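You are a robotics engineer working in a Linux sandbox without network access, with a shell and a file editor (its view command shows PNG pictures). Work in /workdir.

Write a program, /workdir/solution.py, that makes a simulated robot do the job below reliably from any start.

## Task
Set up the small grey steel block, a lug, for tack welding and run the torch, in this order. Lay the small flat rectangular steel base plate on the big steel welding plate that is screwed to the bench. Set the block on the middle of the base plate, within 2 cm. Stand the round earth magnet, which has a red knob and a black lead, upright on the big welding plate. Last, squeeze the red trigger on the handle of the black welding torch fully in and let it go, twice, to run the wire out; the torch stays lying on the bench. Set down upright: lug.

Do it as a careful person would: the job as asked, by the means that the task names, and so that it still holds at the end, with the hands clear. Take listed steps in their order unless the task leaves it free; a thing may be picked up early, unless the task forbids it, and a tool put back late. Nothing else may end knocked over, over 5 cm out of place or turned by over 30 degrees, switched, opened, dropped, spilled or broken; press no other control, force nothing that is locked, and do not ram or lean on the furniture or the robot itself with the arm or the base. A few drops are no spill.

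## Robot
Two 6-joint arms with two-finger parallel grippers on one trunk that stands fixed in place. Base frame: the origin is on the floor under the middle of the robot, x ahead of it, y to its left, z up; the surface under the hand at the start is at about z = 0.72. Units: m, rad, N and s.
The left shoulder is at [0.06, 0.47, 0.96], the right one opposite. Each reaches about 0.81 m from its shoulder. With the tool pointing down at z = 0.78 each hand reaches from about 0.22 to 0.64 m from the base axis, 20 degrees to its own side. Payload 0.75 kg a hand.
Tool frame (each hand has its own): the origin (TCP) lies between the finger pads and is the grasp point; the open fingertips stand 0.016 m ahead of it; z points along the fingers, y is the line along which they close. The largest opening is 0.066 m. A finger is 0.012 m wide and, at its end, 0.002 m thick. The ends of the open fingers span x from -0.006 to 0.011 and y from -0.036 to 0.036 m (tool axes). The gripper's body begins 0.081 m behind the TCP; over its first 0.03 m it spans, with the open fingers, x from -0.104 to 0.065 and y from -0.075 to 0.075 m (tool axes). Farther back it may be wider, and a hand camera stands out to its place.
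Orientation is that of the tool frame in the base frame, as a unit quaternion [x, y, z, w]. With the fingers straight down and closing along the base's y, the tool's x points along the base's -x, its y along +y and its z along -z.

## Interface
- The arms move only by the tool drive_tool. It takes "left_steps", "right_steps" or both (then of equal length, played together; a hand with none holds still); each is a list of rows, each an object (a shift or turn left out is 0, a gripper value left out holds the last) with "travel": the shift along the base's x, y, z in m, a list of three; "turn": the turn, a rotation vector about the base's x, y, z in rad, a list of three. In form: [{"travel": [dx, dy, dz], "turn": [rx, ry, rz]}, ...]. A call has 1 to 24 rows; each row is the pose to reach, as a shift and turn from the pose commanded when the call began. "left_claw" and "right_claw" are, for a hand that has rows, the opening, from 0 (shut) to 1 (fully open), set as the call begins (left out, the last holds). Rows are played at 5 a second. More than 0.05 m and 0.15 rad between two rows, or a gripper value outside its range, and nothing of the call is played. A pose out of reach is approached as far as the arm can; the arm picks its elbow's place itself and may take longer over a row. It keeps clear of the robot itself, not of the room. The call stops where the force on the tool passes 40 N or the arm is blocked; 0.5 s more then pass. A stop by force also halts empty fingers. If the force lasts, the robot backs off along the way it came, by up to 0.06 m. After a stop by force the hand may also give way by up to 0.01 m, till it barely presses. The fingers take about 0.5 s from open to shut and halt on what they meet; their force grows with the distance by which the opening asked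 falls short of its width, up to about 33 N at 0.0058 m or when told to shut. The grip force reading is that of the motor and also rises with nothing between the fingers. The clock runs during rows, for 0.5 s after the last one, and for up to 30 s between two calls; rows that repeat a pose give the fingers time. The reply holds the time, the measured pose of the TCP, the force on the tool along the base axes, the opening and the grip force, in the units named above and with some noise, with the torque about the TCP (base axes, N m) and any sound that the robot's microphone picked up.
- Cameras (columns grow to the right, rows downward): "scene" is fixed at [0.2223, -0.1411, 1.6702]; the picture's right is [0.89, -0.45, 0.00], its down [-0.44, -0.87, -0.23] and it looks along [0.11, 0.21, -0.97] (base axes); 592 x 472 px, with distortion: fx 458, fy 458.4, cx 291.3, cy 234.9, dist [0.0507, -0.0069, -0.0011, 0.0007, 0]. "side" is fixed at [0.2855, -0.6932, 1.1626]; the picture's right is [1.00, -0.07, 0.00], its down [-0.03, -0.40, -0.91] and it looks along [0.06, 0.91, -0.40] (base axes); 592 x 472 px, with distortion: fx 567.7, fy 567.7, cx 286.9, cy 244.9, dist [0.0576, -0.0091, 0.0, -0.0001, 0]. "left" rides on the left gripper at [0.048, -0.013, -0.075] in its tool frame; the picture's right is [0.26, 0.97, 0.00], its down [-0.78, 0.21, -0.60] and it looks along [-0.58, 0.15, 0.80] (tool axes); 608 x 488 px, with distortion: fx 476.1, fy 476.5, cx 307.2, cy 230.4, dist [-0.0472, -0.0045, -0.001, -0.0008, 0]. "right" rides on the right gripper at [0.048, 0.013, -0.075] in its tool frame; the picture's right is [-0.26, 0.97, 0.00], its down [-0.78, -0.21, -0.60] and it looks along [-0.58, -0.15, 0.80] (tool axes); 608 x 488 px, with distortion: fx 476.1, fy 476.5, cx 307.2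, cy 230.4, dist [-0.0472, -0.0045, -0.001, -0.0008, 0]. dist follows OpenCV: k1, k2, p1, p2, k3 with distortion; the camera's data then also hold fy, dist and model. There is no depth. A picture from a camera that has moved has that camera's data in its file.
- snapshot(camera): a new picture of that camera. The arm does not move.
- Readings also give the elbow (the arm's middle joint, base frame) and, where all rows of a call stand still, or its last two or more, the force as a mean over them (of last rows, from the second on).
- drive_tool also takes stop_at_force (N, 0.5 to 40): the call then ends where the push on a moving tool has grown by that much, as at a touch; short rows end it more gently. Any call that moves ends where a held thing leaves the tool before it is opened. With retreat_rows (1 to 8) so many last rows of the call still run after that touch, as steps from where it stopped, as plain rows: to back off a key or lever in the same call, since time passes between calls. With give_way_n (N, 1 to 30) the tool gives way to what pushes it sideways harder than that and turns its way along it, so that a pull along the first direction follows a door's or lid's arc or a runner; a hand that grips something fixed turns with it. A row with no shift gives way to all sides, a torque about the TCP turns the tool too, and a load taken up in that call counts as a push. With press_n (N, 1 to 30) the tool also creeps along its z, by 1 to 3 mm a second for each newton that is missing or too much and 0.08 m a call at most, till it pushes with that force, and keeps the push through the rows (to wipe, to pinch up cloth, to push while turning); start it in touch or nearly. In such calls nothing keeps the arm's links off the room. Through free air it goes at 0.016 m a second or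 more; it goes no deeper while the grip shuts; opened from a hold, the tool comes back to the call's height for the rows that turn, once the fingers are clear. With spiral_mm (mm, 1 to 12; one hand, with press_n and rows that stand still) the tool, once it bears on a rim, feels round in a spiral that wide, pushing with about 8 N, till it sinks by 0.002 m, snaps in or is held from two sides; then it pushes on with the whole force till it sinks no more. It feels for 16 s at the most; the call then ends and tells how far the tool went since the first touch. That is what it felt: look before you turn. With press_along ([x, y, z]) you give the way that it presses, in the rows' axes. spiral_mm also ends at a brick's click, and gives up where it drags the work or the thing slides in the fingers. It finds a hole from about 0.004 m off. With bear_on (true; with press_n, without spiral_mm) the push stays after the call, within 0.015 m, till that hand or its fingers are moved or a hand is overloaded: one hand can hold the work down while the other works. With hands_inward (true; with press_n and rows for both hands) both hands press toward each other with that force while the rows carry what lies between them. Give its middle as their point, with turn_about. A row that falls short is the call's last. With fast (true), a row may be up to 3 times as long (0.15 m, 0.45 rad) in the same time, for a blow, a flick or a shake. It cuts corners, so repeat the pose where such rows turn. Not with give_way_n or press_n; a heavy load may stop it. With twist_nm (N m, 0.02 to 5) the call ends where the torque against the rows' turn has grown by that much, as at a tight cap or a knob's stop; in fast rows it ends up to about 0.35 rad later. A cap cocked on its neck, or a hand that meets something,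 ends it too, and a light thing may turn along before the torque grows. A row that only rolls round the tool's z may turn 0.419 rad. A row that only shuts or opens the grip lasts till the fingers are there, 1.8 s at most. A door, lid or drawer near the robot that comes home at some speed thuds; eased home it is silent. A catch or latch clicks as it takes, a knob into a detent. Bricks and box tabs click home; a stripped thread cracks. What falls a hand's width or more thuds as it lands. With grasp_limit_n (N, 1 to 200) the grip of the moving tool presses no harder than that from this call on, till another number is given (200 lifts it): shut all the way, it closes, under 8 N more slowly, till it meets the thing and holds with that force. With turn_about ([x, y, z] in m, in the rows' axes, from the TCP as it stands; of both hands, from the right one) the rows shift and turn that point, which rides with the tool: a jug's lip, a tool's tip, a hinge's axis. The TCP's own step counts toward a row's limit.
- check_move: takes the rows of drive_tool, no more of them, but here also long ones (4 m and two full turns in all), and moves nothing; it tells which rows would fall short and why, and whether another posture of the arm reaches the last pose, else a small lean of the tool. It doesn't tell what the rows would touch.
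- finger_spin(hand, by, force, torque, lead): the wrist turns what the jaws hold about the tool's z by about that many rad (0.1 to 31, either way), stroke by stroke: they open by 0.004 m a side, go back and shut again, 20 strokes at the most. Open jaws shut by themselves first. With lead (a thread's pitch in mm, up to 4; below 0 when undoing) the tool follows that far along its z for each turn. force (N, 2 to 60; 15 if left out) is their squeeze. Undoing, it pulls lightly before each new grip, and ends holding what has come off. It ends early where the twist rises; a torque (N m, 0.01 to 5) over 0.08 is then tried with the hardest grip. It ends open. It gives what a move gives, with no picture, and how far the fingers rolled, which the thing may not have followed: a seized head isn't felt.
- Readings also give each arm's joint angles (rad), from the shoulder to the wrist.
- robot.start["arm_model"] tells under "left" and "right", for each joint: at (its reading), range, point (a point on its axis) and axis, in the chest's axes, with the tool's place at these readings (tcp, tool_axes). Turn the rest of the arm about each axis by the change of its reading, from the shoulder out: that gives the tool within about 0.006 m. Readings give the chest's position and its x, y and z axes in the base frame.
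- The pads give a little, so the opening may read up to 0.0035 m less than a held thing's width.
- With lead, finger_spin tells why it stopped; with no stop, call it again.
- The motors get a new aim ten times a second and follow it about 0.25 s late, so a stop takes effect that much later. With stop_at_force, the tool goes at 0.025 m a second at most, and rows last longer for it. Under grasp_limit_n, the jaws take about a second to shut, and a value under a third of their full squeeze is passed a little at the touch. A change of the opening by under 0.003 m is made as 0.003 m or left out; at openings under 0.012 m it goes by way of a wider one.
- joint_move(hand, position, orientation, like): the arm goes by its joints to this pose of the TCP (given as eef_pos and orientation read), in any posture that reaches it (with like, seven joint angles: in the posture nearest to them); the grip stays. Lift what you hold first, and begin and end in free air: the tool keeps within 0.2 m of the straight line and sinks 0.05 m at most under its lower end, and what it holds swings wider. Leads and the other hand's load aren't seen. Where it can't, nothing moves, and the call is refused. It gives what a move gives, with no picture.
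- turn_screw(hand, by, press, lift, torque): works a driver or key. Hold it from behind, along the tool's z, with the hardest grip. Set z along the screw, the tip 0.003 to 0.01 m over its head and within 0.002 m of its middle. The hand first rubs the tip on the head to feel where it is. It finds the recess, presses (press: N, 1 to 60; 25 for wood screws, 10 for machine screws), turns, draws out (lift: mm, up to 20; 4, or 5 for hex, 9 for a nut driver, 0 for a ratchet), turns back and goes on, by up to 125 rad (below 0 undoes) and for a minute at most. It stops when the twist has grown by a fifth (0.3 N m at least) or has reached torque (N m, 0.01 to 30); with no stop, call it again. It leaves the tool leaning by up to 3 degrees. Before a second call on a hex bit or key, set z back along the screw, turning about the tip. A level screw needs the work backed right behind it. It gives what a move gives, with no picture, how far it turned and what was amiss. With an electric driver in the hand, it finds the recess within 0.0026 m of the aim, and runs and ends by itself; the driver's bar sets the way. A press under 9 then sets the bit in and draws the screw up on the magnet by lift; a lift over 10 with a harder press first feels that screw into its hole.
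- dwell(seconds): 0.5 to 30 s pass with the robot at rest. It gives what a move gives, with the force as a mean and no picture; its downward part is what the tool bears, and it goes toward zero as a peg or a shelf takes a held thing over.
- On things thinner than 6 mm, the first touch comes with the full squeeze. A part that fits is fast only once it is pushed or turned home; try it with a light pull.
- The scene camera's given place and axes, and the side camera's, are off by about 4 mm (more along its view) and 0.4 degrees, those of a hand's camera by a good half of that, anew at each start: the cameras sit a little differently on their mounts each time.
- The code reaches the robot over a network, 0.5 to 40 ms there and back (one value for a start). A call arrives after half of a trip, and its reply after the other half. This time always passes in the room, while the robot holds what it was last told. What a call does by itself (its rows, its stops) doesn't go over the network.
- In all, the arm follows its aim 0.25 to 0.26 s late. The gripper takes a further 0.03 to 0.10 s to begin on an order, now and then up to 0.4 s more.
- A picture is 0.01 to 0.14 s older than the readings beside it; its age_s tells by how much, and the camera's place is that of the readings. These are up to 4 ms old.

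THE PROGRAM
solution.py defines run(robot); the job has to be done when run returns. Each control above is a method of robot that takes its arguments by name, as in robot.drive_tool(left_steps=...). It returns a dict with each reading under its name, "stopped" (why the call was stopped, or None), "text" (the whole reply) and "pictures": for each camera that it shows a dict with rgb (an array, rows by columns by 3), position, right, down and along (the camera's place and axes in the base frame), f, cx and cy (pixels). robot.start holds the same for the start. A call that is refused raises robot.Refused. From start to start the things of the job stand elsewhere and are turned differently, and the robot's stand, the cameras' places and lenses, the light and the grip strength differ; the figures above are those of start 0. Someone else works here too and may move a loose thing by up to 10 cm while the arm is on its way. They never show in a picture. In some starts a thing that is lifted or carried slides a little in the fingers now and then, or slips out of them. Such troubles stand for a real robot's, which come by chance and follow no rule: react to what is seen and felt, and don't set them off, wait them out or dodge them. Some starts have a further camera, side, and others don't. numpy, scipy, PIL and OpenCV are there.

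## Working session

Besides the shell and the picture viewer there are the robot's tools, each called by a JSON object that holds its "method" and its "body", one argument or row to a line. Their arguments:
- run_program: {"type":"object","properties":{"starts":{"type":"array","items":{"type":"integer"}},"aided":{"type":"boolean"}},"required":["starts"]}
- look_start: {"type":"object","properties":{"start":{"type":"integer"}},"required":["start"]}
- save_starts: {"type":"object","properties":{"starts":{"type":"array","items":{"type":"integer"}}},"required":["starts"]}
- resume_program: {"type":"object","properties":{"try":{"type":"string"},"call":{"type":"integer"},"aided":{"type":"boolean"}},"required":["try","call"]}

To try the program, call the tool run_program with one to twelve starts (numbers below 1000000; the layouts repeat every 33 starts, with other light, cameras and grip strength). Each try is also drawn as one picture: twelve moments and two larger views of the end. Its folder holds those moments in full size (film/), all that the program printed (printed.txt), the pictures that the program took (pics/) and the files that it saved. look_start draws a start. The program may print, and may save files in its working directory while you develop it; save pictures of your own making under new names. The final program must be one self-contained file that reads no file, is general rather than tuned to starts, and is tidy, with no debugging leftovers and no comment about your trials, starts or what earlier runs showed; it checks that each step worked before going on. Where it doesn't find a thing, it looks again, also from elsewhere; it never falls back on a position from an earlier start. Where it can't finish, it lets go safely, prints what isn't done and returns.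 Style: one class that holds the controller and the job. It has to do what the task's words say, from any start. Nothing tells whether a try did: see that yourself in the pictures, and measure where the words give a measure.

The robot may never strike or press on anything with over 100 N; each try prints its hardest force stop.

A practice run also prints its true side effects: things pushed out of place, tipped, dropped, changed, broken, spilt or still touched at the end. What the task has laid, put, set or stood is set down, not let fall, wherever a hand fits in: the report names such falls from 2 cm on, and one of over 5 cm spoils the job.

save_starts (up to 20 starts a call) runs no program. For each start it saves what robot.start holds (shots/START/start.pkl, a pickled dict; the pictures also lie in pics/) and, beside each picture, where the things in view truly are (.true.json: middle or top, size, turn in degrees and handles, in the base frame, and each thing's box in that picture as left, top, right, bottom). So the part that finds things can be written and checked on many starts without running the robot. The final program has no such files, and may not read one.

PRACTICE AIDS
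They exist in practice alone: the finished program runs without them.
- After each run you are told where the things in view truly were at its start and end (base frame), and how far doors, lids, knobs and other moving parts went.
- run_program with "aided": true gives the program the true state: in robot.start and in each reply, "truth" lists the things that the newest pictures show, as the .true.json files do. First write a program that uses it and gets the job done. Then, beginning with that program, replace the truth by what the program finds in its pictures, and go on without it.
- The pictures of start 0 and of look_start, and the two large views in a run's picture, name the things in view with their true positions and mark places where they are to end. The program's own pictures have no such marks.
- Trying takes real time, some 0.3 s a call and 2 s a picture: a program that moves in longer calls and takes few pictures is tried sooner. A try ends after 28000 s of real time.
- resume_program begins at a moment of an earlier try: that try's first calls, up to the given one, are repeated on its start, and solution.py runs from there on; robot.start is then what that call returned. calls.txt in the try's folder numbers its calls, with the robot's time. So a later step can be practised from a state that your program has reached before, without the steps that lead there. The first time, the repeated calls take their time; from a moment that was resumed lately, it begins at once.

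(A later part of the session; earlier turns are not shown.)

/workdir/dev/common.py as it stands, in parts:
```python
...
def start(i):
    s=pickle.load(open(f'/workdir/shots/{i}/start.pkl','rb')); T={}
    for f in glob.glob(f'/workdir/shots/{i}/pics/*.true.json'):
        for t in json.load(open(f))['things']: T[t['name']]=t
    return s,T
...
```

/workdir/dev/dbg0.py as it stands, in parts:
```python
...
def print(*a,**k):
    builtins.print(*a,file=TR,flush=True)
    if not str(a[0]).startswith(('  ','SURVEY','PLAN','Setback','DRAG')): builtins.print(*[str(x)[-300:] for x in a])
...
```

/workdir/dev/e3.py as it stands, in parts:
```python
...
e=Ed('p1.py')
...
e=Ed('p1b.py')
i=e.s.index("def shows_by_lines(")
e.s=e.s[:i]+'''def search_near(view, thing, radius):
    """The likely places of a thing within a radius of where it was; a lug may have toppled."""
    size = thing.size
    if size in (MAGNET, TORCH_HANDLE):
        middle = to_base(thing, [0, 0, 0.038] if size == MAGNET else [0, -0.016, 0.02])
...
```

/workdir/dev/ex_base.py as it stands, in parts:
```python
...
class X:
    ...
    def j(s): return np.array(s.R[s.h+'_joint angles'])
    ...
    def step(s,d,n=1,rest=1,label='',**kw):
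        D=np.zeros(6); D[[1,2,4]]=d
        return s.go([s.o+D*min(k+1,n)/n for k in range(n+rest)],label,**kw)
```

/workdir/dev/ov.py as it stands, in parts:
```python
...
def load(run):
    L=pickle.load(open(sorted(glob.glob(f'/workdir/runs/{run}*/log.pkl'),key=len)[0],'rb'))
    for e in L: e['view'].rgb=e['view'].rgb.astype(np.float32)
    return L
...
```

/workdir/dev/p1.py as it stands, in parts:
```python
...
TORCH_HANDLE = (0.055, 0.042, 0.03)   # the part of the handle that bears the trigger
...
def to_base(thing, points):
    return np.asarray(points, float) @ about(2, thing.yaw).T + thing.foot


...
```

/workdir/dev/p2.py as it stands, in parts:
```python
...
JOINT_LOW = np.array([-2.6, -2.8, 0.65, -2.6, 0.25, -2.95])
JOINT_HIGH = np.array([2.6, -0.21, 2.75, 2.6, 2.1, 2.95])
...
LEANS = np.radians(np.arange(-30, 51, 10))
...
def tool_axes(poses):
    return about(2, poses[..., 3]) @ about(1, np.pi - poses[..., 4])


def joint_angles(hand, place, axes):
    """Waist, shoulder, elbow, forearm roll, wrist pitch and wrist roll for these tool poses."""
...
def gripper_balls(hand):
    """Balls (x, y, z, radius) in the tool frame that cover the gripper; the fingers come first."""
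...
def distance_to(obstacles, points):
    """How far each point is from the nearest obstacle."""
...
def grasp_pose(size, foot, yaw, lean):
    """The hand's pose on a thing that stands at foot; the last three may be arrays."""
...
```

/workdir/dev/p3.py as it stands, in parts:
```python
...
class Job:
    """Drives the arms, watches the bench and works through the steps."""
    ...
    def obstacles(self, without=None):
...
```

```bash
cd /workdir/dev; python tr.py 016_start0 66 150 | cut -c1-170
```

```text
67 r 557,-91,765 350,50 d-1,-0,0 F-1,0,4 e0.96 w66
#68 sight (560,-91,720) 0.0 -> (561,-92,720) 0.0 share 0.98 tilt [-2. -1.9 0. ] rise 7.0
69 r 560,-92,763 350,50 d0,-1,1 F0,1,5 e0.95 w66
#70 fingers 0.0 w 31.2 grip 32.4 at (560,-93,761) -10.0 50.1
72 r 561,-94,786 -10,50 d-3,-2,-13 F9,11,-4 e0.98 w31
75 r 511,-85,804 -10,50 d3,-0,2 F8,8,-6 e1.13 w31
79 r 461,115,805 40,50 d3,-0,-3 F4,5,2 e0.70 w31
80 r 461,115,801 40,50 d0,-2,-6 F6,10,-3 e0.75 w31
81 r 461,115,801 40,50 d3,3,6 F9,14,-12 e0.72 w31
82 r 461,115,801 40,50 d3,-8,-14 F-12,-24,10 e0.72 w31
!! row 13 the force on the t
83 r 561,-94,786 -10,50 d-78,165,-7 F1,2,0 e0.81 w27
!! row 18 the force on the t
84 r 482,71,770 27,48 d1,1,8 F-10,-14,17 e0.81 w26 T
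85 r 482,71,764 27,48 d2,2,13 F-4,-4,16 e0.81 w26 T
86 r 482,71,760 27,48 d3,3,17 F-13,-17,20 e0.80 w26 T
87 r 482,71,754 27,48 d4,4,21 F-8,-14,21 e0.80 w26 T
88 r 482,71,750 27,48 d6,5,24 F-7,-16,21 e0.79 w25 T
89 r 482,71,752 27,48 d6,5,22 F-1,-4,12 e0.78 w25 T
#90 fingers 1.0 w 65.1 grip 0.0 at (496,69,772) 26.7 50.2
94 r 455,48,811 27,50 d-2,-1,-10 F6,8,-2 e1.09 w66
97 r 0,-210,970 103,0 d4,6,22 F-2,15,1 e1.89 w66
100 l 493,347,861 280,-10 d-6,2,-9 F-17,4,0 e1.37 w66
#101 sight (498,322,732) 97.5 -> (492,317,732) 100.7 share 0.94 tilt [-0.9 -0.1 0. ] rise 1.7
#102 sight (490,317,740) 149.9 -> (491,317,740) 150.3 share 0.30 tilt [-1.1 -0.3 -0. ] rise -0.1
103 l 448,101,846 310,20 d2,2,-5 F-11,11,2 e1.32 w66
#104 sight (480,62,732) 0.0 -> (474,57,732) -0.0 share 0.95 tilt [-1.1 0. 0. ] rise 3.4
106 l 468,65,808 310,20 d-1,-1,0 F4,-3,5 e1.16 w66
#107 sight (474,57,732) -0.0 -> (475,57,732) 0.0 share 0.94 tilt [-1.3 0.4 0. ] rise 3.0
108 l 472,62,797 310,20 d-1,1,-1 F-1,-1,4 e1.13 w66
110 l 476,57,778 310,20 d1,1,0 F4,-4,5 e1.09 w66
#111 sight (475,57,732) 0.0 -> (475,58,732) -0.0 share 0.97 tilt [-1. 0.8 0. ] rise 2.7
112 l 477,56,774 310,20 d-1,-1,-1 F4,-3,5 e1.08 w66
#113 fingers 0.0 w 31.0 grip 33.0 at (477,57,772) -50.2 20.2
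114 l 489,110,773 -50,20 d-13,-51,0 F0,-1,-2 e1.12 w31
!! row 23 the force on the t
#115 fingers 1.0 w 66.0 grip 0.1 at (476,59,772) -51.1 21.1
117 l 463,76,829 -51,21 d1,-0,-4 F4,-5,3 e1.22 w66
119 l 0,210,970 -103,0 d4,-5,14 F-1,-14,1 e1.92 w66
122 l 479,338,861 320,-10 d-6,1,-9 F-18,5,1 e1.33 w66
#123 sight (500,325,732) 105.0 -> (492,319,732) 100.5 share 0.77 tilt [-0.1 0.2 -0. ] rise 3.2
#124 sight (490,314,740) 150.3 -> (491,318,740) 150.0 share 0.52 tilt [0.1 0.2 0. ] rise 1.9
130 l 469,68,860 160,-20 d2,2,-6 F2,-2,4 e1.02 w66
#131 sight (479,64,732) 0.0 -> (476,62,732) 0.0 share 1.00 tilt [ 0. -0.1 0. ] rise 3.2
133 l 460,69,805 160,-20 d0,2,2 F2,-4,5 e1.17 w66
#134 sight (476,62,732) 0.0 -> (476,60,732) -0.0 share 1.00 tilt [-0.3 -0.2 0. ] rise 2.4
135 l 464,65,794 160,-20 d-2,1,-1 F-1,2,4 e1.14 w66
137 l 470,63,775 160,-20 d1,-0,1 F3,-4,5 e1.10 w66
#138 sight (476,60,732) -0.0 -> (476,60,732) 0.0 share 0.99 tilt [-0.3 -0.3 0. ] rise 2.1
139 l 472,62,771 160,-20 d0,0,0 F-0,-0,4 e1.09 w66
#140 fingers 0.0 w 31.2 grip 33.2 at (471,62,771) 160.4 -20.1
144 l 484,113,771 160,-20 d-16,-33,0 F-3,4,-1 e1.21 w31
!! row 16 the force on the t
#145 fingers 1.0 w 66.0 grip 0.2 at (466,77,772) 157.7 -21.2
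146 l 446,85,828 158,-21 d2,-2,-1 F13,-14,-7 e1.29 w66
147 l 0,210,970 -103,0 d2,-1,10 F-3,-14,2 e1.90 w66
150 l 478,337,861 330,-10 d-5,-1,-10 F-17,4,1 e1.32 w66
```

```bash
cd /workdir/dev; python tr.py 016_start15 85 112 | cut -c1-170; python tr.py 016_start15 205 300 | cut -c1-170;  python tr.py 016_start15 14 30 | cut -c1-170
```

```text
#85 sight (548,-38,720) 0.0 -> (544,-45,720) 0.0 share 1.00 tilt [-1.4 0.2 -0. ] rise 2.9
88 l 531,-21,786 300,50 d1,-1,-2 F2,-1,3 e0.96 w66
#89 sight (544,-45,720) 0.0 -> (546,-43,720) 0.0 share 0.94 tilt [-0.8 -0.4 -0. ] rise 4.1
91 l 537,-27,778 300,50 d-1,3,-5 F-8,7,6 e0.92 w66
92 l 537,-27,778 300,50 d3,-3,5 F1,-1,-7 e0.89 w66
93 l 537,-27,778 300,50 d-2,-0,0 F5,-4,2 e0.92 w66
96 l 544,-40,765 300,50 d-2,1,-4 F6,-3,3 e0.79 w66
97 l 544,-40,765 300,50 d2,-3,4 F-6,4,-5 e0.76 w66
98 l 544,-40,765 300,50 d0,1,-2 F-2,-0,3 e0.79 w66
#99 sight (546,-43,720) 0.0 -> (546,-43,720) 0.0 share 0.88 tilt [-1. -0.4 -0. ] rise 4.6
100 l 547,-43,763 300,50 d-3,2,-3 F2,-0,6 e0.77 w66
101 l 547,-43,763 300,50 d0,-2,-1 F5,-4,4 e0.74 w66
#102 fingers 0.0 w 31.1 grip 20.7 at (546,-44,761) -60.0 50.0
104 l 547,-44,785 -60,50 d-4,3,-24 F22,-17,-12 e0.75 w31
105 l 502,34,803 -60,50 d43,-77,-36 F-19,14,3 e0.73 w31
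!! row 6 the force on the t
106 l 547,-44,776 -60,50 d-2,2,-12 F7,-5,-2 e0.75 w31
107 l 547,-44,769 -60,50 d3,-2,5 F3,-4,-5 e0.73 w31 T
108 l 547,-44,764 -60,50 d1,0,0 F2,-2,1 e0.74 w31 T
109 l 547,-44,759 -60,50 d2,-0,2 F3,-2,3 e0.74 w31 T
110 l 547,-44,754 -60,50 d3,-2,7 F5,-5,5 e0.73 w31 T
111 l 547,-44,756 -60,50 d4,-1,5 F-5,4,-1 e0.72 w31 T
#112 fingers 1.0 w 66.1 grip 0.1 at (550,-45,761) -59.9 50.8
206 l 0,210,970 -103,0 d5,-0,8 F-2,-14,1 e1.95 w66
208 r 476,-46,798 0,50 d-3,-6,-15 F-2,-2,5 e1.22 w66
#209 sight (558,-45,720) 0.0 -> (552,-19,720) 0.0 share 1.00 tilt [ 1.3 1.3 -0. ] rise -1.4
212 r 524,-19,786 0,50 d-2,1,-5 F2,4,3 e0.87 w66
#213 sight (552,-19,720) 0.0 -> (555,-25,720) 0.0 share 1.00 tilt [ 1.5 1.9 -0. ] rise -3.6
214 r 537,-25,778 0,50 d0,0,1 F1,4,3 e0.84 w66
217 r 552,-25,765 0,50 d-1,-0,-1 F2,4,4 e0.75 w66
#218 sight (555,-25,720) 0.0 -> (555,-27,720) 0.0 share 1.00 tilt [ 1.8 2.2 -0. ] rise -3.5
219 r 555,-28,763 0,50 d-0,-1,-1 F-2,-2,4 e0.76 w66
#220 fingers 0.0 w 31.5 grip 21.1 at (554,-28,761) 0.2 50.0
222 r 555,-28,785 0,50 d-1,-2,-9 F6,9,-3 e0.79 w32
227 r 465,-28,851 0,50 d5,2,4 F5,9,-2 e1.13 w32
229 r 310,10,953 100,50 d3,6,10 F10,14,-6 e1.44 w31
230 r 310,10,789 100,50 d-7,-4,1 F-2,-3,2 e1.59 w31
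231 r 310,10,789 100,50 d1,0,-1 F-7,-11,3 e1.55 w31
232 r 310,10,771 100,50 d0,-1,0 F-6,-10,4 e1.55 w31 T
233 r 310,10,766 100,50 d0,-1,1 F-6,-10,4 e1.55 w31 T
234 r 310,10,761 100,50 d1,1,5 F-6,-9,7 e1.54 w31 T
235 r 310,10,763 100,50 d2,1,3 F4,3,-11 e1.54 w31 T
#236 fingers 1.0 w 66.1 grip 0.1 at (312,10,767) 99.7 50.4
237 r 320,-35,806 100,50 d1,2,6 F6,10,-9 e1.68 w66
238 r 0,-210,970 103,0 d5,2,8 F-2,11,-1 e1.93 w66
241 l 451,378,861 340,-10 d-5,-0,-7 F-16,3,1 e1.50 w66
#242 sight (472,358,732) 75.0 -> (482,370,732) 80.4 share 0.77 tilt [-0.4 -0.1 0. ] rise 2.2
#243 sight (485,381,740) -270.1 -> (482,371,740) -269.6 share 0.40 tilt [-0.7 0.6 0. ] rise 2.1
PLAN earth magnet left cost 0.1 turn 90 lean -10 goal (452,159,732) 0.0
246 l 313,-4,848 90,-10 d2,4,-8 F4,-6,6 e1.07 w66
#247 sight (313,1,720) 0.0 -> (323,4,720) -0.0 share 1.00 tilt [-1. 0.8 0. ] rise 2.6
249 l 324,15,796 90,-10 d-1,1,3 F3,-5,6 e1.22 w66
#250 sight (323,4,720) -0.0 -> (322,2,720) -0.0 share 0.98 tilt [-2.1 0.6 -0. ] rise 2.6
252 l 322,11,784 90,-10 d-1,0,-0 F1,-1,4 e1.21 w66
254 l 322,8,764 90,-10 d-0,1,-1 F2,-2,5 e1.20 w66
#255 sight (322,2,720) -0.0 -> (321,2,720) -0.0 share 0.95 tilt [-2.2 0.9 -0. ] rise 1.9
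256 l 322,7,760 90,-10 d1,0,-0 F2,-2,6 e1.19 w66
#257 fingers 0.0 w 31.1 grip 21.2 at (322,7,759) 90.0 -9.9
259 l 322,7,784 90,-10 d1,-3,4 F2,-2,-9 e1.17 w31
260 l 322,7,802 90,-10 d-2,3,-5 F6,-9,1 e1.19 w31
263 l 452,164,802 90,-10 d0,-6,6 F19,-15,-9 e1.31 w31
264 l 452,164,798 90,-10 d-3,2,-6 F2,-4,2 e1.34 w31
265 l 452,164,798 90,-10 d3,-2,6 F-4,0,-13 e1.31 w31
266 l 452,164,798 90,-10 d-2,3,-7 F4,-4,4 e1.34 w31
Setback: something is in the way of the left hand.
269 l 322,7,791 90,-10 d2,4,-3 F3,-4,4 e1.18 w31
271 l 322,7,768 90,-10 d0,0,-1 F-0,1,3 e1.19 w31 T
272 l 322,7,763 90,-10 d-0,-0,0 F3,-5,3 e1.19 w31 T
273 l 322,7,758 90,-10 d-1,-0,2 F2,-2,7 e1.19 w31 T
274 l 322,7,753 90,-10 d1,-2,7 F2,-3,12 e1.19 w31 T
275 l 322,7,755 90,-10 d-0,-2,5 F-0,1,1 e1.19 w31 T
#276 fingers 1.0 w 66.1 grip 0.1 at (321,5,760) 89.7 -10.4
278 l 322,16,819 90,-10 d3,-4,5 F4,-4,3 e1.20 w66
281 l 0,210,970 -103,0 d3,-4,11 F-2,-16,1 e1.89 w66
284 l 448,368,861 340,-10 d-6,1,-7 F-16,3,1 e1.50 w66
#285 sight (469,359,732) 75.0 -> (482,370,732) 80.4 share 0.78 tilt [-0.6 -0.3 0. ] rise 1.2
#286 sight (485,371,740) -269.6 -> (482,370,740) -269.5 share 0.67 tilt [-1.7 0.6 0. ] rise 3.4
PLAN earth magnet left cost 0.1 turn 300 lean 10 goal (452,159,732) 0.0
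287 l 296,31,841 300,10 d2,5,-5 F-6,14,4 e1.38 w66
#288 sight (314,-0,720) 0.0 -> (324,0,720) -0.0 share 0.91 tilt [-1.8 0.4 0. ] rise 1.7
290 l 323,3,797 300,10 d0,0,-2 F2,-3,6 e1.19 w66
#291 sight (324,0,720) -0.0 -> (323,0,720) -0.0 share 0.92 tilt [-2. 0.6 0. ] rise 1.8
292 l 323,1,785 300,10 d0,-1,-1 F-0,2,4 e1.18 w66
294 l 324,-2,766 300,10 d-1,2,-0 F-0,0,5 e1.17 w66
#295 sight (323,0,720) -0.0 -> (322,0,720) 0.0 share 0.91 tilt [-2.2 0.8 0. ] rise 1.6
296 l 324,-2,762 300,10 d-0,-0,0 F2,-1,5 e1.16 w66
#297 fingers 0.0 w 31.5 grip 21.2 at (324,-2,761) -59.7 10.0
299 l 324,-2,786 -60,10 d2,-4,4 F5,-8,-10 e1.15 w32
300 l 324,-2,804 -60,10 d-2,3,-5 F-2,4,0 e1.16 w32
14 l 270,170,742 30,0 d2,-2,4 F-5,8,16 e1.83 w24 T
15 l 296,166,736 30,0 d0,-9,10 F-15,11,23 e1.73 w24 T
16 l 296,157,776 30,-0 d1,-1,-3 F-1,2,-11 e1.73 w23
#17 fingers 1.0 w 66.1 grip 0.1 at (297,154,774) 30.0 -0.6
18 l 298,155,835 30,-1 d1,-2,-0 F0,1,-10 e1.68 w66
19 l 0,210,970 -103,0 d3,-2,5 F-1,-12,-2 e1.92 w66
PLAN steel base plate left cost 0.1 turn 0 lean 0 goal (481,359,732) 80.0
22 l 274,131,821 82,0 d-3,3,-4 F1,-4,7 e1.67 w66
#23 sight (276,152,720) 82.5 -> (290,158,720) 80.0 share 0.99 tilt [-0.5 0.8 0. ] rise 3.8
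24 l 292,163,764 80,0 d-1,-0,2 F2,-5,5 e1.77 w66
#25 sight (290,158,720) 80.0 -> (287,155,720) 79.3 share 0.95 tilt [-0.8 1.1 -0. ] rise 2.7
26 l 288,160,752 79,0 d-0,2,-1 F-6,11,7 e1.77 w66
27 l 288,160,733 79,0 d1,0,4 F-10,16,17 e1.76 w66 T
!! row 1 the force on the t
#29 fingers 1.0 w 66.1 grip 0.1 at (288,159,737) 79.2 0.1
30 l 288,160,798 79,0 d0,0,-3 F-1,2,-11 e1.75 w66
```

```bash
cd /workdir/dev; python tr.py 016_start21 | cut -c1-170; python tr.py 016_start11 | cut -c1-170;  python tr.py 016_start12 | cut -c1-170; ls ../runs/016_start15; sed -n 85,110p ../runs/016_start15/calls.txt | cut -c1-220
```

```text
PLAN steel base plate left cost 0.6 turn 0 lean -10 goal (486,362,732) 30.0
    #12 sight (241,156,720) 19.9 -> None share 0.29 tilt [-0.7 -1.2 -0. ] rise 2.1 Setback: the hand does not see the thing as it was.
PLAN steel base plate left cost 2.0 turn 0 lean -20 goal (486,362,732) 40.0
PLAN steel lug left cost 0.1 turn 180 lean 0 goal (480,364,740) 70.0
PLAN earth magnet left cost 1.9 turn 120 lean -30 goal (546,162,732) -10.0
DRAG
PLAN steel base plate left cost 1.4 turn 0 lean -10 goal (534,257,732) 100.0
PLAN steel lug left cost 0.1 turn 180 lean -10 goal (531,256,740) 10.0
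    SURVEY #81 steel lug (910,125,720) 105.0 0.50/0.45 (909,65,720) 75.0 Setback: no hand can get at the lug.
PLAN steel lug left cost 0.1 turn 180 lean -10 goal (530,259,740) 10.0
PLAN earth magnet right cost 6.2 turn 10 lean 50 goal (503,58,732) 20.0
PLAN steel base plate right cost 2.7 turn 0 lean -10 goal (627,-357,732) 220.0
    #14 sight (417,-308,720) 8.6 -> None share 0.20 tilt [-1. 0.1 -0. ] rise 3.4 Setback: the hand does not see the thing as it was.
PLAN steel base plate right cost 2.4 turn 0 lean 10 goal (627,-357,732) 10.0
PLAN steel lug right cost 0.8 turn 0 lean -20 goal (637,-360,740) 170.0
PLAN earth magnet right cost 0.5 turn 110 lean -20 goal (633,-477,732) 50.0
calls.txt
film
film.png
log.pkl
pics
printed.txt
solution.py
trace.txt
85 201.4 s snapshot
86 206.8 s drive_tool
87 212.1 s drive_tool
88 215.8 s drive_tool
89 215.8 s snapshot
90 221.5 s drive_tool
91 222.4 s drive_tool
92 225.5 s drive_tool
93 228.6 s drive_tool
94 233.9 s drive_tool
95 239.3 s drive_tool
96 244.0 s drive_tool
97 247.1 s drive_tool
98 251.4 s drive_tool
99 251.4 s snapshot
100 255.9 s drive_tool
101 259.0 s drive_tool
102 260.5 s drive_tool
103 265.8 s drive_tool
104 267.5 s drive_tool
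105 269.2 s drive_tool
106 272.8 s drive_tool
107 276.1 s drive_tool
108 279.6 s drive_tool
109 283.1 s drive_tool
110 286.6 s drive_tool
```

```bash
cd /workdir/dev; cat > t41.py <<'E'
"""trigger grasp: gaps by shift, turn, lean"""
import sys,pickle
exec(''.join(open(f).read() for f in ('p1.py','p1b.py','p2.py','p3.py')))
from common import start
np.set_printoptions(suppress=True,precision=1,linewidth=200)
L=pickle.load(open('/workdir/runs/016_start28/log.pkl','rb'))
s,T=start(28); J=Job(SimpleNamespace(start=s)); e=[x for x in L if len(x['things'])==4][-1]
J.things=e['things']; J.plate=e['plate']; print(J.plate, T['welding plate'], J.things[TORCH_HANDLE])
torch=J.things[TORCH_HANDLE]; obs=J.obstacles(TORCH_HANDLE)
for turn in (0,np.pi):
  for sh in (-0.015,0,0.015):
    print('turn',turn,'shift',sh)
    for lean in LEANS:
        p=grasp_pose(TORCH_HANDLE,to_base(torch,[sh,0,0]),np.array(torch.yaw+turn),np.array(lean))
        q=joint_angles('right',p[:3],tool_axes(p)); b=gripper_balls('right'); c=p[:3]+b[:,:3]@tool_axes(p).T
        g=np.array([distance_to([o],c)-b[:,3] for o in obs]); i=np.unravel_index(g.argmin(),g.shape)
        print('  ',round(np.degrees(lean)),np.round(q*57.3),'margin %.2f'%np.minimum(q-JOINT_LOW,JOINT_HIGH-q).min(),'gap %.0f'%(g.min()*1000),i[0],i[1])
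E
python t41.py
```

```text
namespace(foot=array([ 0.6, -0.2,  0.7]), yaw=np.float64(3.9306073432910287), size=(0.4, 0.3, 0.012)) {'name': 'welding plate', 'top': [0.629, -0.219, 0.732], 'size': [0.32, 0.24], 'yaw': -135.0} namespace(foot=array([ 0.3, -0.5,  0.7]), yaw=3.883036341880892, size=(0.055, 0.042, 0.03))
turn 0 shift -0.015
   -30 [-26. -57. 150. 117.  32.  -7.] margin 0.13 gap -30 0 13
   -20 [-15. -63. 148. 111.  18.  12.] margin 0.06 gap -30 0 13
   -10 [ -6. -65. 144.  61.   9.  71.] margin -0.10 gap -23 0 13
   0 [  2. -64. 139.  -0.  15. 139.] margin 0.02 gap -8 2 11
   10 [  7. -62. 133. -13.  27. 157.] margin 0.22 gap -9 2 11
   20 [ 12. -57. 127. -16.  39. 164.] margin 0.10 gap -10 2 11
   30 [ 15. -52. 120. -18.  50. 167.] margin 0.03 gap -11 2 11
   40 [ 18. -45. 113. -18.  61. 170.] margin -0.01 gap -10 2 11
   50 [ 19. -39. 107. -19.  71. 171.] margin -0.03 gap 3 2 11
turn 0 shift 0
   -30 [-31. -57. 151. 114.  32.  -9.] margin 0.11 gap -32 0 14
   -20 [-20. -63. 150. 110.  19.   9.] margin 0.08 gap -30 0 13
   -10 [ -9. -66. 146.  67.   9.  61.] margin -0.10 gap -30 0 13
   0 [ -1. -65. 141.  -0.  14. 136.] margin -0.01 gap -8 0 13
   10 [  5. -62. 136. -14.  26. 156.] margin 0.20 gap -8 2 11
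   20 [ 10. -58. 129. -18.  37. 163.] margin 0.10 gap -9 2 11
   30 [ 14. -53. 123. -19.  48. 167.] margin 0.03 gap -10 2 11
   40 [ 16. -46. 116. -19.  59. 170.] margin -0.01 gap -9 2 11
   50 [ 18. -40. 110. -20.  69. 171.] margin -0.04 gap -1 2 11
turn 0 shift 0.015
   -30 [-37. -56. 152. 109.  31. -10.] margin 0.10 gap -32 0 14
   -20 [-25. -63. 151. 107.  19.   6.] margin 0.09 gap -32 0 14
   -10 [-13. -66. 148.  73.   9.  52.] margin -0.10 gap -30 0 13
   0 [ -4. -66. 143.  -0.  13. 133.] margin -0.03 gap -11 0 13
   10 [  3. -63. 138. -16.  24. 155.] margin 0.17 gap -5 2 11
   20 [  8. -59. 132. -19.  35. 163.] margin 0.10 gap -8 2 11
   30 [ 12. -54. 126. -20.  46. 168.] margin 0.02 gap -9 2 11
   40 [ 15. -47. 119. -21.  57. 170.] margin -0.02 gap -9 2 11
   50 [ 17. -41. 113. -21.  67. 172.] margin -0.05 gap -1 2 11
turn 3.141592653589793 shift -0.015
   -30 [ 16. -50. 119. -17.  50. -13.] margin 0.63 gap -11 2 8
   -20 [ 13. -56. 125. -16.  39. -16.] margin 0.43 gap -10 2 8
   -10 [  8. -61. 132. -12.  28. -23.] margin 0.23 gap -9 2 8
   0 [  3. -64. 138.   0.  16. -39.] margin 0.03 gap -9 2 8
   10 [  -4.  -65.  143.   55.    9. -101.] margin -0.10 gap -7 2 8
   20 [ -13.  -63.  147.  109.   17. -163.] margin 0.05 gap 5 2 8
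   30 [-23. -58. 150. 117.  31. 177.] margin -0.13 gap -1 0 11
   40 [-35. -50. 151. 114.  43. 165.] margin 0.07 gap -12 0 11
   50 [-46. -41. 149. 106.  53. 157.] margin 0.15 gap -24 0 15
turn 3.141592653589793 shift 0
   -30 [ 14. -51. 121. -18.  48. -12.] margin 0.59 gap -10 2 8
   -20 [ 11. -57. 128. -17.  37. -16.] margin 0.40 gap -9 2 8
   -10 [  6. -62. 134. -13.  26. -24.] margin 0.21 gap -9 2 8
   0 [  0. -65. 140.   0.  15. -42.] margin 0.01 gap -8 2 8
   10 [  -7.  -66.  145.   62.    9. -111.] margin -0.10 gap 3 2 8
   20 [ -17.  -64.  149.  108.   18. -167.] margin 0.04 gap -2 0 12
   30 [-29. -58. 151. 113.  31. 175.] margin -0.10 gap -12 0 11
   40 [-41. -50. 151. 109.  42. 164.] margin 0.10 gap -22 0 11
   50 [-52. -41. 149. 101.  51. 156.] margin 0.15 gap -35 0 15
turn 3.141592653589793 shift 0.015
   -30 [ 13. -52. 124. -20.  46. -12.] margin 0.56 gap -9 2 8
   -20 [  9. -58. 131. -19.  36. -16.] margin 0.37 gap -9 2 8
   -10 [  4. -63. 137. -15.  24. -24.] margin 0.18 gap -8 2 8
   0 [ -3. -66. 142.   0.  13. -45.] margin -0.02 gap 1 2 8
   10 [ -11.  -66.  147.   67.    9. -121.] margin -0.10 gap -3 0 12
   20 [ -22.  -64.  150.  106.   19. -170.] margin -0.02 gap -14 0 12
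   30 [-35. -58. 152. 109.  31. 173.] margin -0.07 gap -22 0 11
   40 [-47. -50. 151. 104.  41. 163.] margin 0.11 gap -30 0 15
   50 [-58. -41. 148.  95.  49. 157.] margin 0.16 gap -40 0 15
```

View /workdir/runs/016_start28/film.png

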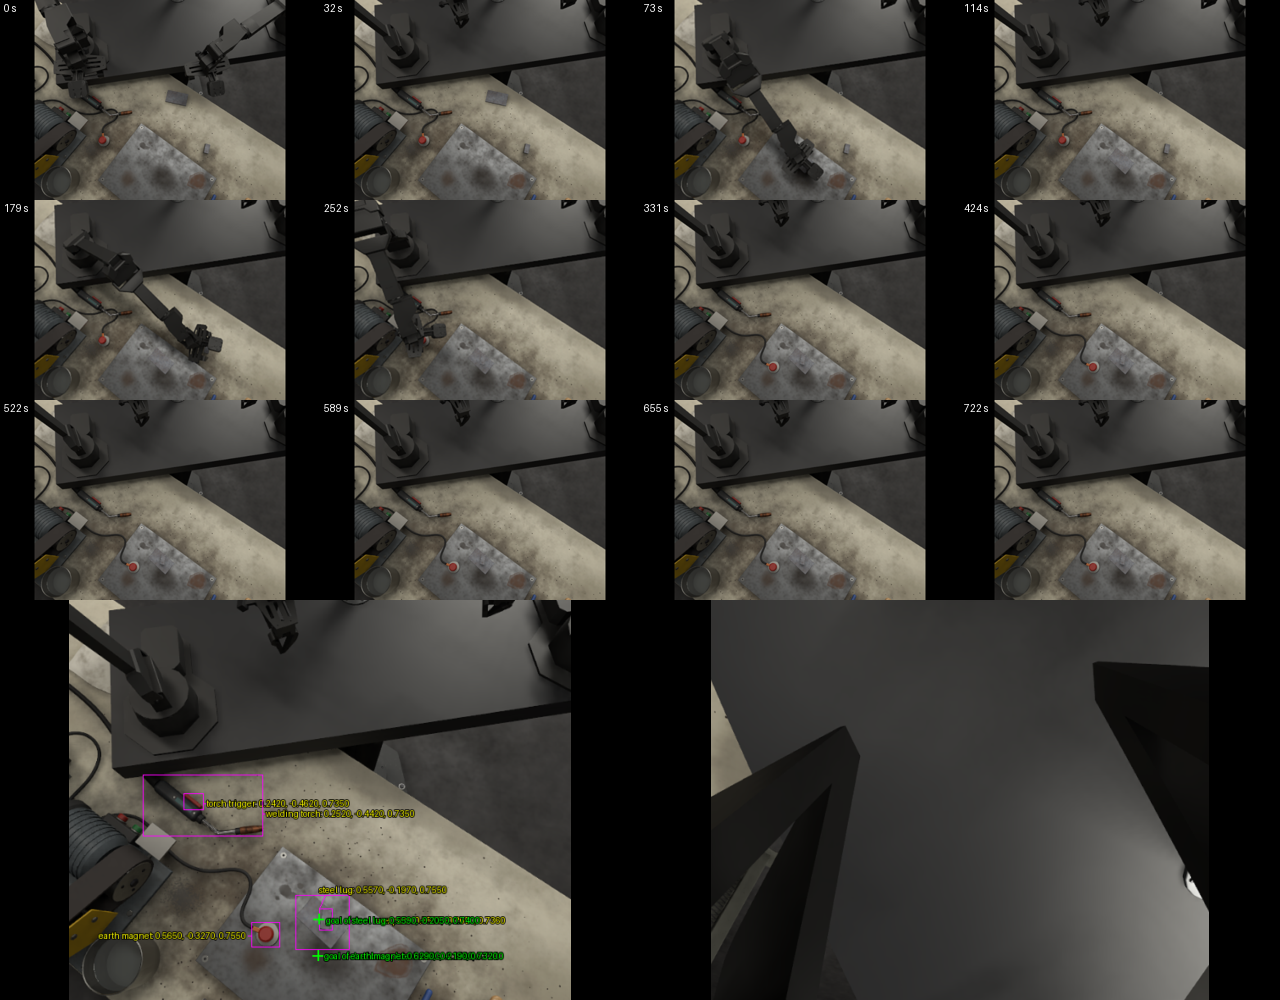

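```bash
cd /workdir/dev; ls; cat ex2.py; cat t38.py; grep -n "#10[0-6] " ../runs/016_start15/trace.txt | cut -c1-200
```

```text
ba.py
ba2.py
ba_m.pkl
ba_out.pkl
common.py
dbg0.py
e1.py
e2.py
e3.py
e4.py
e5.py
e6.py
ed.py
ex1.py
ex2.py
ex_base.py
fing.pkl
fing.py
grip.py
gt.py
kin.py
map0.npy
mont.py
old
old2
old3
ov.py
ov2.py
p1.py
p1b.py
p2.py
p3.py
st2.py
stack.py
summ.py
summ2.py
t1.py
t10.py
t11.py
t12.py
t13.py
t14.py
t15.py
t16.py
t17.py
t18.py
t19.py
t2.py
t20.py
t21.py
t22.py
t23.py
t24.py
t25.py
t26.py
t27.py
t28.py
t29.py
t3.py
t30.py
t31.py
t32.py
t33.py
t34.out
t34.py
t35.pkl
t35.py
t36.py
t37.py
t38.py
t39.py
t4.py
t40.py
t41.py
t5.py
t6.py
t7.py
t8.py
t9.py
tr.py
def run(robot):
    x=X(robot,'right'); x.step((-0.1,0.02,0),n=6,rest=3,label='up'); x.step((0.07,0,0),n=3,rest=6,label='down')
    for j,a,b in ((1,-.07,.035),(2,-.04,.011)):
        if j==2: x.step((-.018,.03,0),n=3,rest=6,label='prep')
        for n in (1,2,3,5,9):
            D=np.eye(6)[j]; o=x.o
            x.go([o+D*a]*n+[o+D*(a+b)]*3,f'j{j} hold {n}')
            x.go([o]*8,'   back')
"""errors of short free moves in stretched / bent postures"""
import re,glob,sys
exec(''.join(open('/workdir/dev/'+f).read() for f in ('p1.py','p1b.py','p2.py')))
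for f in sorted(glob.glob(f'/workdir/runs/{sys.argv[1]}*/trace.txt')):
    R=[];prev={}
    for l in open(f):
        m=re.match(r'  #(\d+) t([\d.]+) (\w) to \(([^)]*)\) (\S+) (\S+) err \[([^]]*)\] \[([^]]*)\] F\[([^]]*)\] w(\S+) (.*)',l)
        if not m: continue
        h='left' if m[3]=='l' else 'right'; g=np.r_[np.array(eval(m[4]))/1000,np.radians([float(m[5]),float(m[6])])]; e=np.array(m[7].split(),float)
        q=joint_angles(h,g[:3],tool_axes(g)); d=np.linalg.norm(g[:3]-prev.get(h,g*0)[:3]); prev[h]=g
        if d<.05 and float(m[10])>64 and 'touch' not in m[11]: R.append((q[2],np.linalg.norm(e),e[2],np.linalg.norm(np.array(m[9].split(),float))))
    R=np.array(R); s=R[:,0]<1.25
    print(f.split('/')[3],*[f"n{k.sum()} err {np.median(R[k,1]):.1f}/{R[k,1].max():.1f} z {R[k,2].mean():.1f} F{R[k,3].max():.0f} |" for k in (s,~s) if k.any()])
110:  #100 t255.9 l to (546.7,-42.7,762.6) 300.0 50.0 err [-2.8  1.8 -3. ] [-0.1 -0.3] F[ 2. -0.  6.] w65.5 55
111:  #101 t259.0 l to (546.7,-42.7,762.6) 300.0 50.0 err [ 0.  -1.8 -0.8] [-0.1  0.2] F[ 5. -4.  4.] w65.5 55
112:  #102 fingers 0.0 w 31.1 grip 20.7 at (546.9,-44.3,761.1) -60.0 50.0 None
113:  #104 t267.5 l to (546.9,-44.3,785.1) -60.0 50.0 err [ -3.9   3.  -24.2] [-0.3 -2.1] F[ 22. -17. -12.] w31.1 55
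114:  #105 t269.2 l to (501.9,33.6,803.1) -60.0 50.0 err [ 42.9 -77.  -36.5] [-0.5 -1.8] F[-19.  14.   3.] w31.1 55
116:  #106 t272.8 l to (546.9,-44.3,776.1) -60.0 50.0 err [ -2.5   1.8 -12.5] [ 0.1 -1.1] F[ 7. -5. -2.] w31.1 55
```

```bash
cd /workdir/dev; cat ex_base.py; cat ex1.py; cat ../runs/015*/printed.txt | head -40
```

```text
np.set_printoptions(suppress=True, precision=1, linewidth=200)
class X:
    def __init__(s,robot,hand):
        s.r,s.h,s.R=robot,hand,robot.start; s.o=s.q(); s.o0=s.o.copy()
    def rp(s): return np.array(s.R[s.h+'_eef_pos']),Rotation.from_quat(s.R[s.h+'_orientation']).as_matrix()
    def q(s): return joint_angles(s.h,*s.rp())
    def j(s): return np.array(s.R[s.h+'_joint angles'])
    def tau(s):
        q=s.q(); J=np.array([np.r_[step_between(s.h,q,q+d)] for d in np.eye(6)*1e-6])/1e-6
        return -J@np.r_[s.R[s.h+'_contact_force'],s.R[s.h+'_ft_torque']]
    def go(s,orders,label='',**kw):
        rows=[dict(zip(('travel','turn'),[list(map(float,v)) for v in step_between(s.h,s.o,o)])) for o in orders]
        q0=s.j(); s.R=s.r.drive_tool(**{s.h+'_steps':rows},**kw); s.o=np.array(orders[-1])
        st=s.R['stopped']
        print(f"{label} dj {((s.j()-q0)[[1,3]]*1000).round()} tau {s.tau()[[1,2]]}",st and st[:30] or '')
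        if st: s.o=s.q()
        return st
    def step(s,d,n=1,rest=1,label='',**kw):
        D=np.zeros(6); D[[1,2,4]]=d
        return s.go([s.o+D*min(k+1,n)/n for k in range(n+rest)],label,**kw)
def run(robot):
    x=X(robot,'right'); x.step((0,0,0),label='start')
    for k in range(7): x.step((-0.015,0,0),label='sh up')
    for k in range(4): x.step((0.005,0,0),label='sh rel')
    for k in range(5): x.step((0,0.004,0),label='el')
    for k in range(3): x.step((-0.012,0,0),label='sh up')
    for k in range(2): x.step((0,0.004,0),label='el')
    for k in range(2): x.step((-0.012,0.012,0),n=3,label='both slow')
    for k in range(2): x.step((-0.012,0.012,0),n=1,label='both fast')
up dj [-52.  15.] tau [-4.7  1.4] 
down dj [17. 11.] tau [2.9 1.7] 
j1 hold 1 dj [-3.  2.] tau [-2.2 -0.3] 
   back dj [ 7. -2.] tau [ 2.7 -0.7] 
j1 hold 2 dj [-23.  -2.] tau [1.  1.9] 
   back dj [19.  2.] tau [3.2 1.6] 
j1 hold 3 dj [-21.   0.] tau [0.5 0.5] 
   back dj [19.  0.] tau [2.5 1.9] 
j1 hold 5 dj [-21.   0.] tau [ 0.5 -0.8] 
   back dj [28. -4.] tau [ 2.4 -1.7] 
j1 hold 9 dj [-22.   6.] tau [0.7 1. ] 
   back dj [17.  1.] tau [3.5 1.9] 
prep dj [ 0. 27.] tau [0.3 1.9] 
j2 hold 1 dj [  0. -25.] tau [-0.2 -0.4] 
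   back dj [ 0. 16.] tau [0.4 1.6] 
j2 hold 2 dj [  0. -25.] tau [0.6 1. ] 
   back dj [ 0. 23.] tau [0.3 0.7] 
j2 hold 3 dj [  0. -26.] tau [1.3 2.4] 
   back dj [ 0. 33.] tau [0.6 2.1] 
j2 hold 5 dj [  0. -30.] tau [0.5 0.9] 
   back dj [ 0. 30.] tau [0.1 0.7] 
j2 hold 9 dj [  0. -31.] tau [0.2 0.4] 
   back dj [ 0. 29.] tau [0.7 1.7] 
```

```bash
cd /workdir/dev; cat > ex3.py <<'E'
def run(robot):
    x=X(robot,'left')
    def st(d,label,**k):
        x.step(d,label=label,**k); print('      F',x.R['left_contact_force'],'z',x.R['left_eef_pos'][2])
    st((0,0,0),'start')
    for k in range(9): st((-0.015,0,0),'sh up')
    for k in range(4): st((0.008,0,0),'sh rel')
    for k in range(4): st((0,0.006,0),'el')
    for k in range(3): st((-0.015,0,0),'sh up')
    for k in range(2): st((-0.012,0.015,0),'both slow',n=3)
E
cat p1.py p1b.py p2.py ex_base.py ex3.py > ../solution.py
```

```text
(no output)
```

{"method": "resume_program", "body": {
  "try": "016_start15",
  "call": 102
}}

```text
start 15: the program ran to its end; ended at 283 s after 23 calls; force stops 2, the hardest at 40 N; side effects: earth magnet is still touched; picture: runs/017_start15/film.png
truly, at the start (base frame, m): steel base plate middle [0.262, 0.166, 0.724], turned 80.0 degrees; welding plate top [0.55, 0.29, 0.732], turned -90.0 degrees; steel lug middle [0.353, 0.365, 0.735], turned -87.0 degrees; steel base plate top top [0.262, 0.166, 0.728], turned 80.0 degrees; earth magnet middle [0.558, -0.035, 0.743], turned 30.0 degrees; torch trigger middle [0.444, -0.156, 0.735], slid to -0.0 (shut 0.0, open 0.005); welding torch middle [0.435, -0.136, 0.735], turned -90.0 degrees; pliers middle [0.552, 0.527, 0.728], turned 5.0 degrees; bench grinder start button middle [0.572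, -0.199, 0.765], slid to -0.0 (shut 0.0, open 0.005); earth lead middle [0.554, -0.214, 0.733]; drive wheel middle [0.65, -0.115, 0.85], turned to 0.0 degrees (shut 0.0, open 360.0); bench grinder stop button middle [0.572, -0.243, 0.765], slid to -0.0 (shut 0.0, open 0.005); wire brush middle [0.535, 0.615, 0.74], turned 0.0 degrees
truly, at the end (base frame, m): steel base plate middle [0.481, 0.363, 0.736], turned 81.0 degrees; welding plate top [0.55, 0.29, 0.732], turned -90.0 degrees; steel lug middle [0.482, 0.367, 0.755], turned -89.0 degrees; steel base plate top top [0.481, 0.363, 0.74], turned 81.0 degrees; earth magnet middle [0.551, -0.03, 0.743], turned 30.0 degrees; torch trigger middle [0.444, -0.156, 0.735], slid to -0.0 (shut 0.0, open 0.005); drive wheel middle [0.65, -0.115, 0.85], turned to 0.0 degrees (shut 0.0, open 360.0); welding torch middle [0.435, -0.136, 0.735], turned -90.0 degrees; bench grinder start button middle [0.572, -0.199, 0.765], slid to -0.0 (shut 0.0, open 0.005); earth lead middle [0.552, -0.214, 0.733]; bench grinder stop button middle [0.572, -0.243, 0.765], slid to -0.0 (shut 0.0, open 0.005); quench pot middle [0.785, -0.025, 0.773], turned -90.0 degrees; angle iron offcut middle [0.775, 0.2, 0.735], turned -96.0 degrees
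truly, parts that move: torch trigger slides from 0 (shut) to 5 (open) mm: -0 at the start, -0 to -0 on the way, -0 at the end; bench grinder start button slides from 0 (shut) to 5 (open) mm: -0 at the start, -0 to -0 on the way, -0 at the end; drive wheel turns from 0 (shut) to 360 (open) degrees: 0 at the start, 0 to 0 on the way, 0 at the end; bench grinder stop button slides from 0 (shut) to 5 (open) mm: -0 at the start, -0 to -0 on the way, -0 at the end; bench scale tare button slides from 0 (shut) to 2 (open) mm: -0 at the start, -0 to -0 on the way, -0 at the end
start dj [0. 0.] tau [4.  1.9] 
      F [-1.6, 1.7, 6.4] z 0.7563
sh up dj [ 0. -2.] tau [0.7 2. ] 
      F [8.2, -6.7, -1.9] z 0.7564
sh up dj [0. 0.] tau [-2.5 -0.7] 
      F [2.9, -2.9, -5.3] z 0.7563
sh up dj [-1.  0.] tau [-4.9 -0.8] 
      F [9.2, -7.9, -10.9] z 0.7563
sh up dj [0. 0.] tau [-6.7 -0.5] 
      F [18.0, -14.2, -15.7] z 0.7565
sh up dj [0. 0.] tau [-8.7 -2.4] 
      F [12.3, -10.6, -17.4] z 0.7571
sh up dj [-2.  0.] tau [-10.4  -1.7] 
      F [22.0, -17.9, -22.8] z 0.7577
sh up dj [0. 0.] tau [-13.9  -4.2] 
      F [18.9, -15.9, -26.8] z 0.7576
sh up dj [-2.  0.] tau [0.7 1.1] stopped in row 2 (left hand): 
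      F [4.6, -3.0, -0.2] z 0.7584
sh up dj [0. 0.] tau [-3.3 -1.7] 
      F [2.4, 0.1, -5.2] z 0.7574
sh rel dj [0. 0.] tau [-1.7 -1.2] 
      F [0.2, 2.1, -1.8] z 0.7576
sh rel dj [0. 0.] tau [0.7 0.6] 
      F [-0.4, -1.3, 0.6] z 0.7586
sh rel dj [2. 0.] tau [ 0.7 -1. ] 
      F [-6.9, 6.0, 3.4] z 0.7574
sh rel dj [0. 0.] tau [ 2.2 -0.1] 
      F [-6.8, 5.5, 5.7] z 0.7567
el dj [0. 2.] tau [3.6 2.8] 
      F [5.1, -3.1, 3.9] z 0.7567
el dj [0. 2.] tau [2.9 1.5] 
      F [-0.6, 1.0, 4.6] z 0.7566
el dj [0. 3.] tau [4.5 4.8] 
      F [10.7, -8.8, 2.2] z 0.7566
el dj [-2.  4.] tau [4.7 6.3] 
      F [18.9, -14.5, 0.3] z 0.7566
sh up dj [-2.  0.] tau [1.2 2.6] 
      F [8.1, -7.5, -2.0] z 0.7565
sh up dj [-1.  1.] tau [-1.2  2.2] 
      F [13.9, -11.0, -7.2] z 0.7565
sh up dj [-2.  0.] tau [-3.1  0.5] 
      F [9.8, -9.0, -8.7] z 0.7564
both slow dj [-9. 18.] tau [-3.5  2.3] 
      F [21.2, -18.0, -12.8] z 0.7563
both slow dj [-8. 14.] tau [-4.1  1.6] 
      F [19.2, -15.0, -13.0] z 0.7564
```

View /workdir/runs/017_start15/film.png

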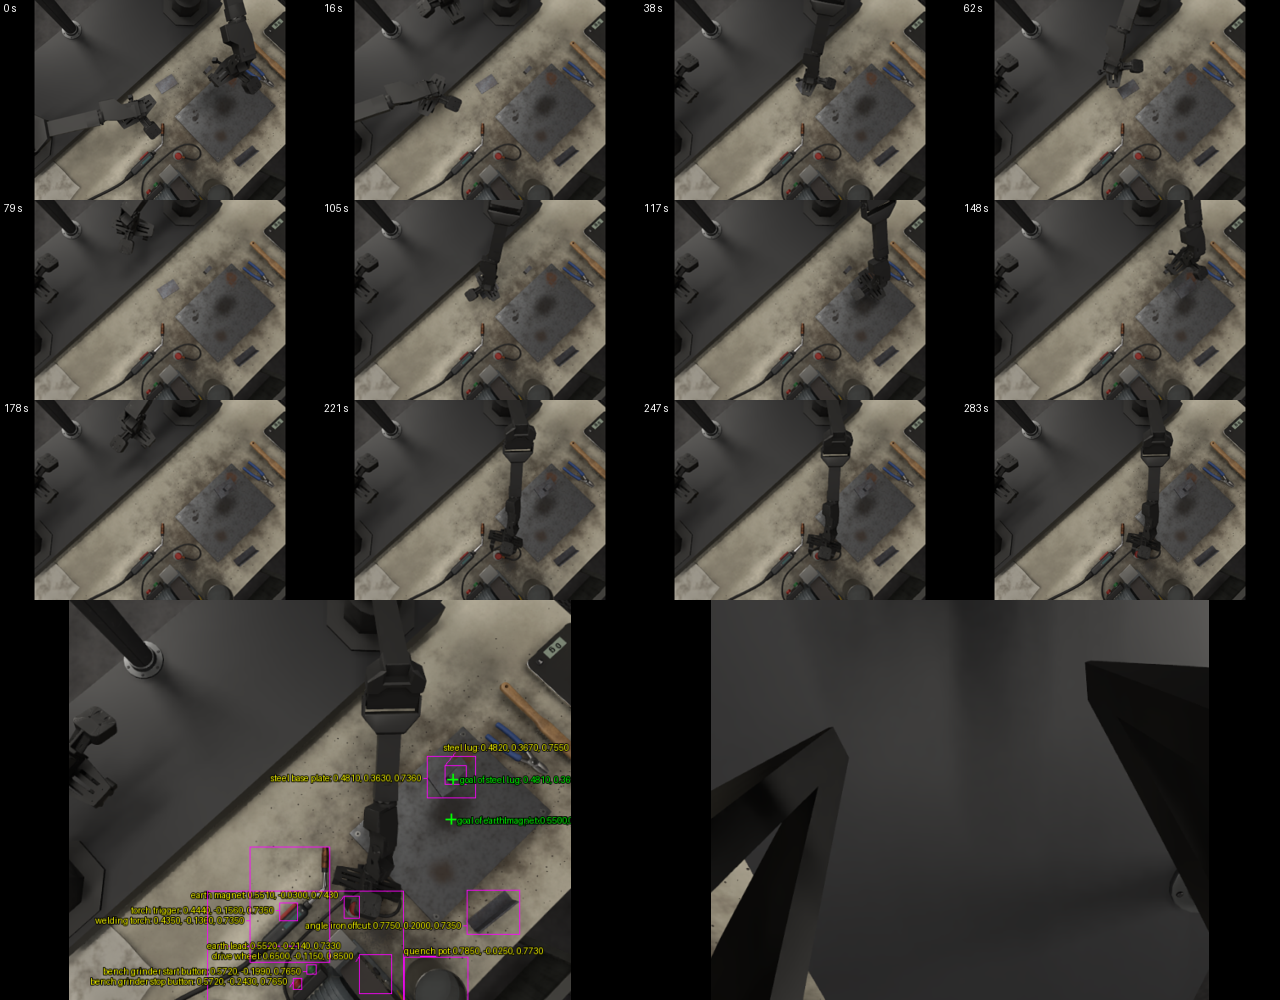

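```bash
cd /workdir/dev; cat > ex3.py <<'E'
def run(robot):
    x=X(robot,'left')
    def st(d,label,**k):
        x.step(d,label=label,**k); print('      F',x.R['left_contact_force'],'z',x.R['left_eef_pos'][2],x.R['left_width'])
    print(x.j(), x.q())
    st((0,0,0),'open',rest=3,left_claw=1.0)
    for k in range(5): st((-0.015,0,0),'sh up')
    for k in range(5): st((0.015,0,0),'sh down')
    st((0,0,0),'shut',rest=3,left_claw=0.0)
    for k in range(9): st((-0.015,-0.002,0),'sh up')
    for c in ('side','scene','left'):
        try: robot.snapshot(camera=c)
        except Exception as e: print(e)
E
cat p1.py p1b.py p2.py ex_base.py ex3.py > ../solution.py
```

```text
(no output)
```

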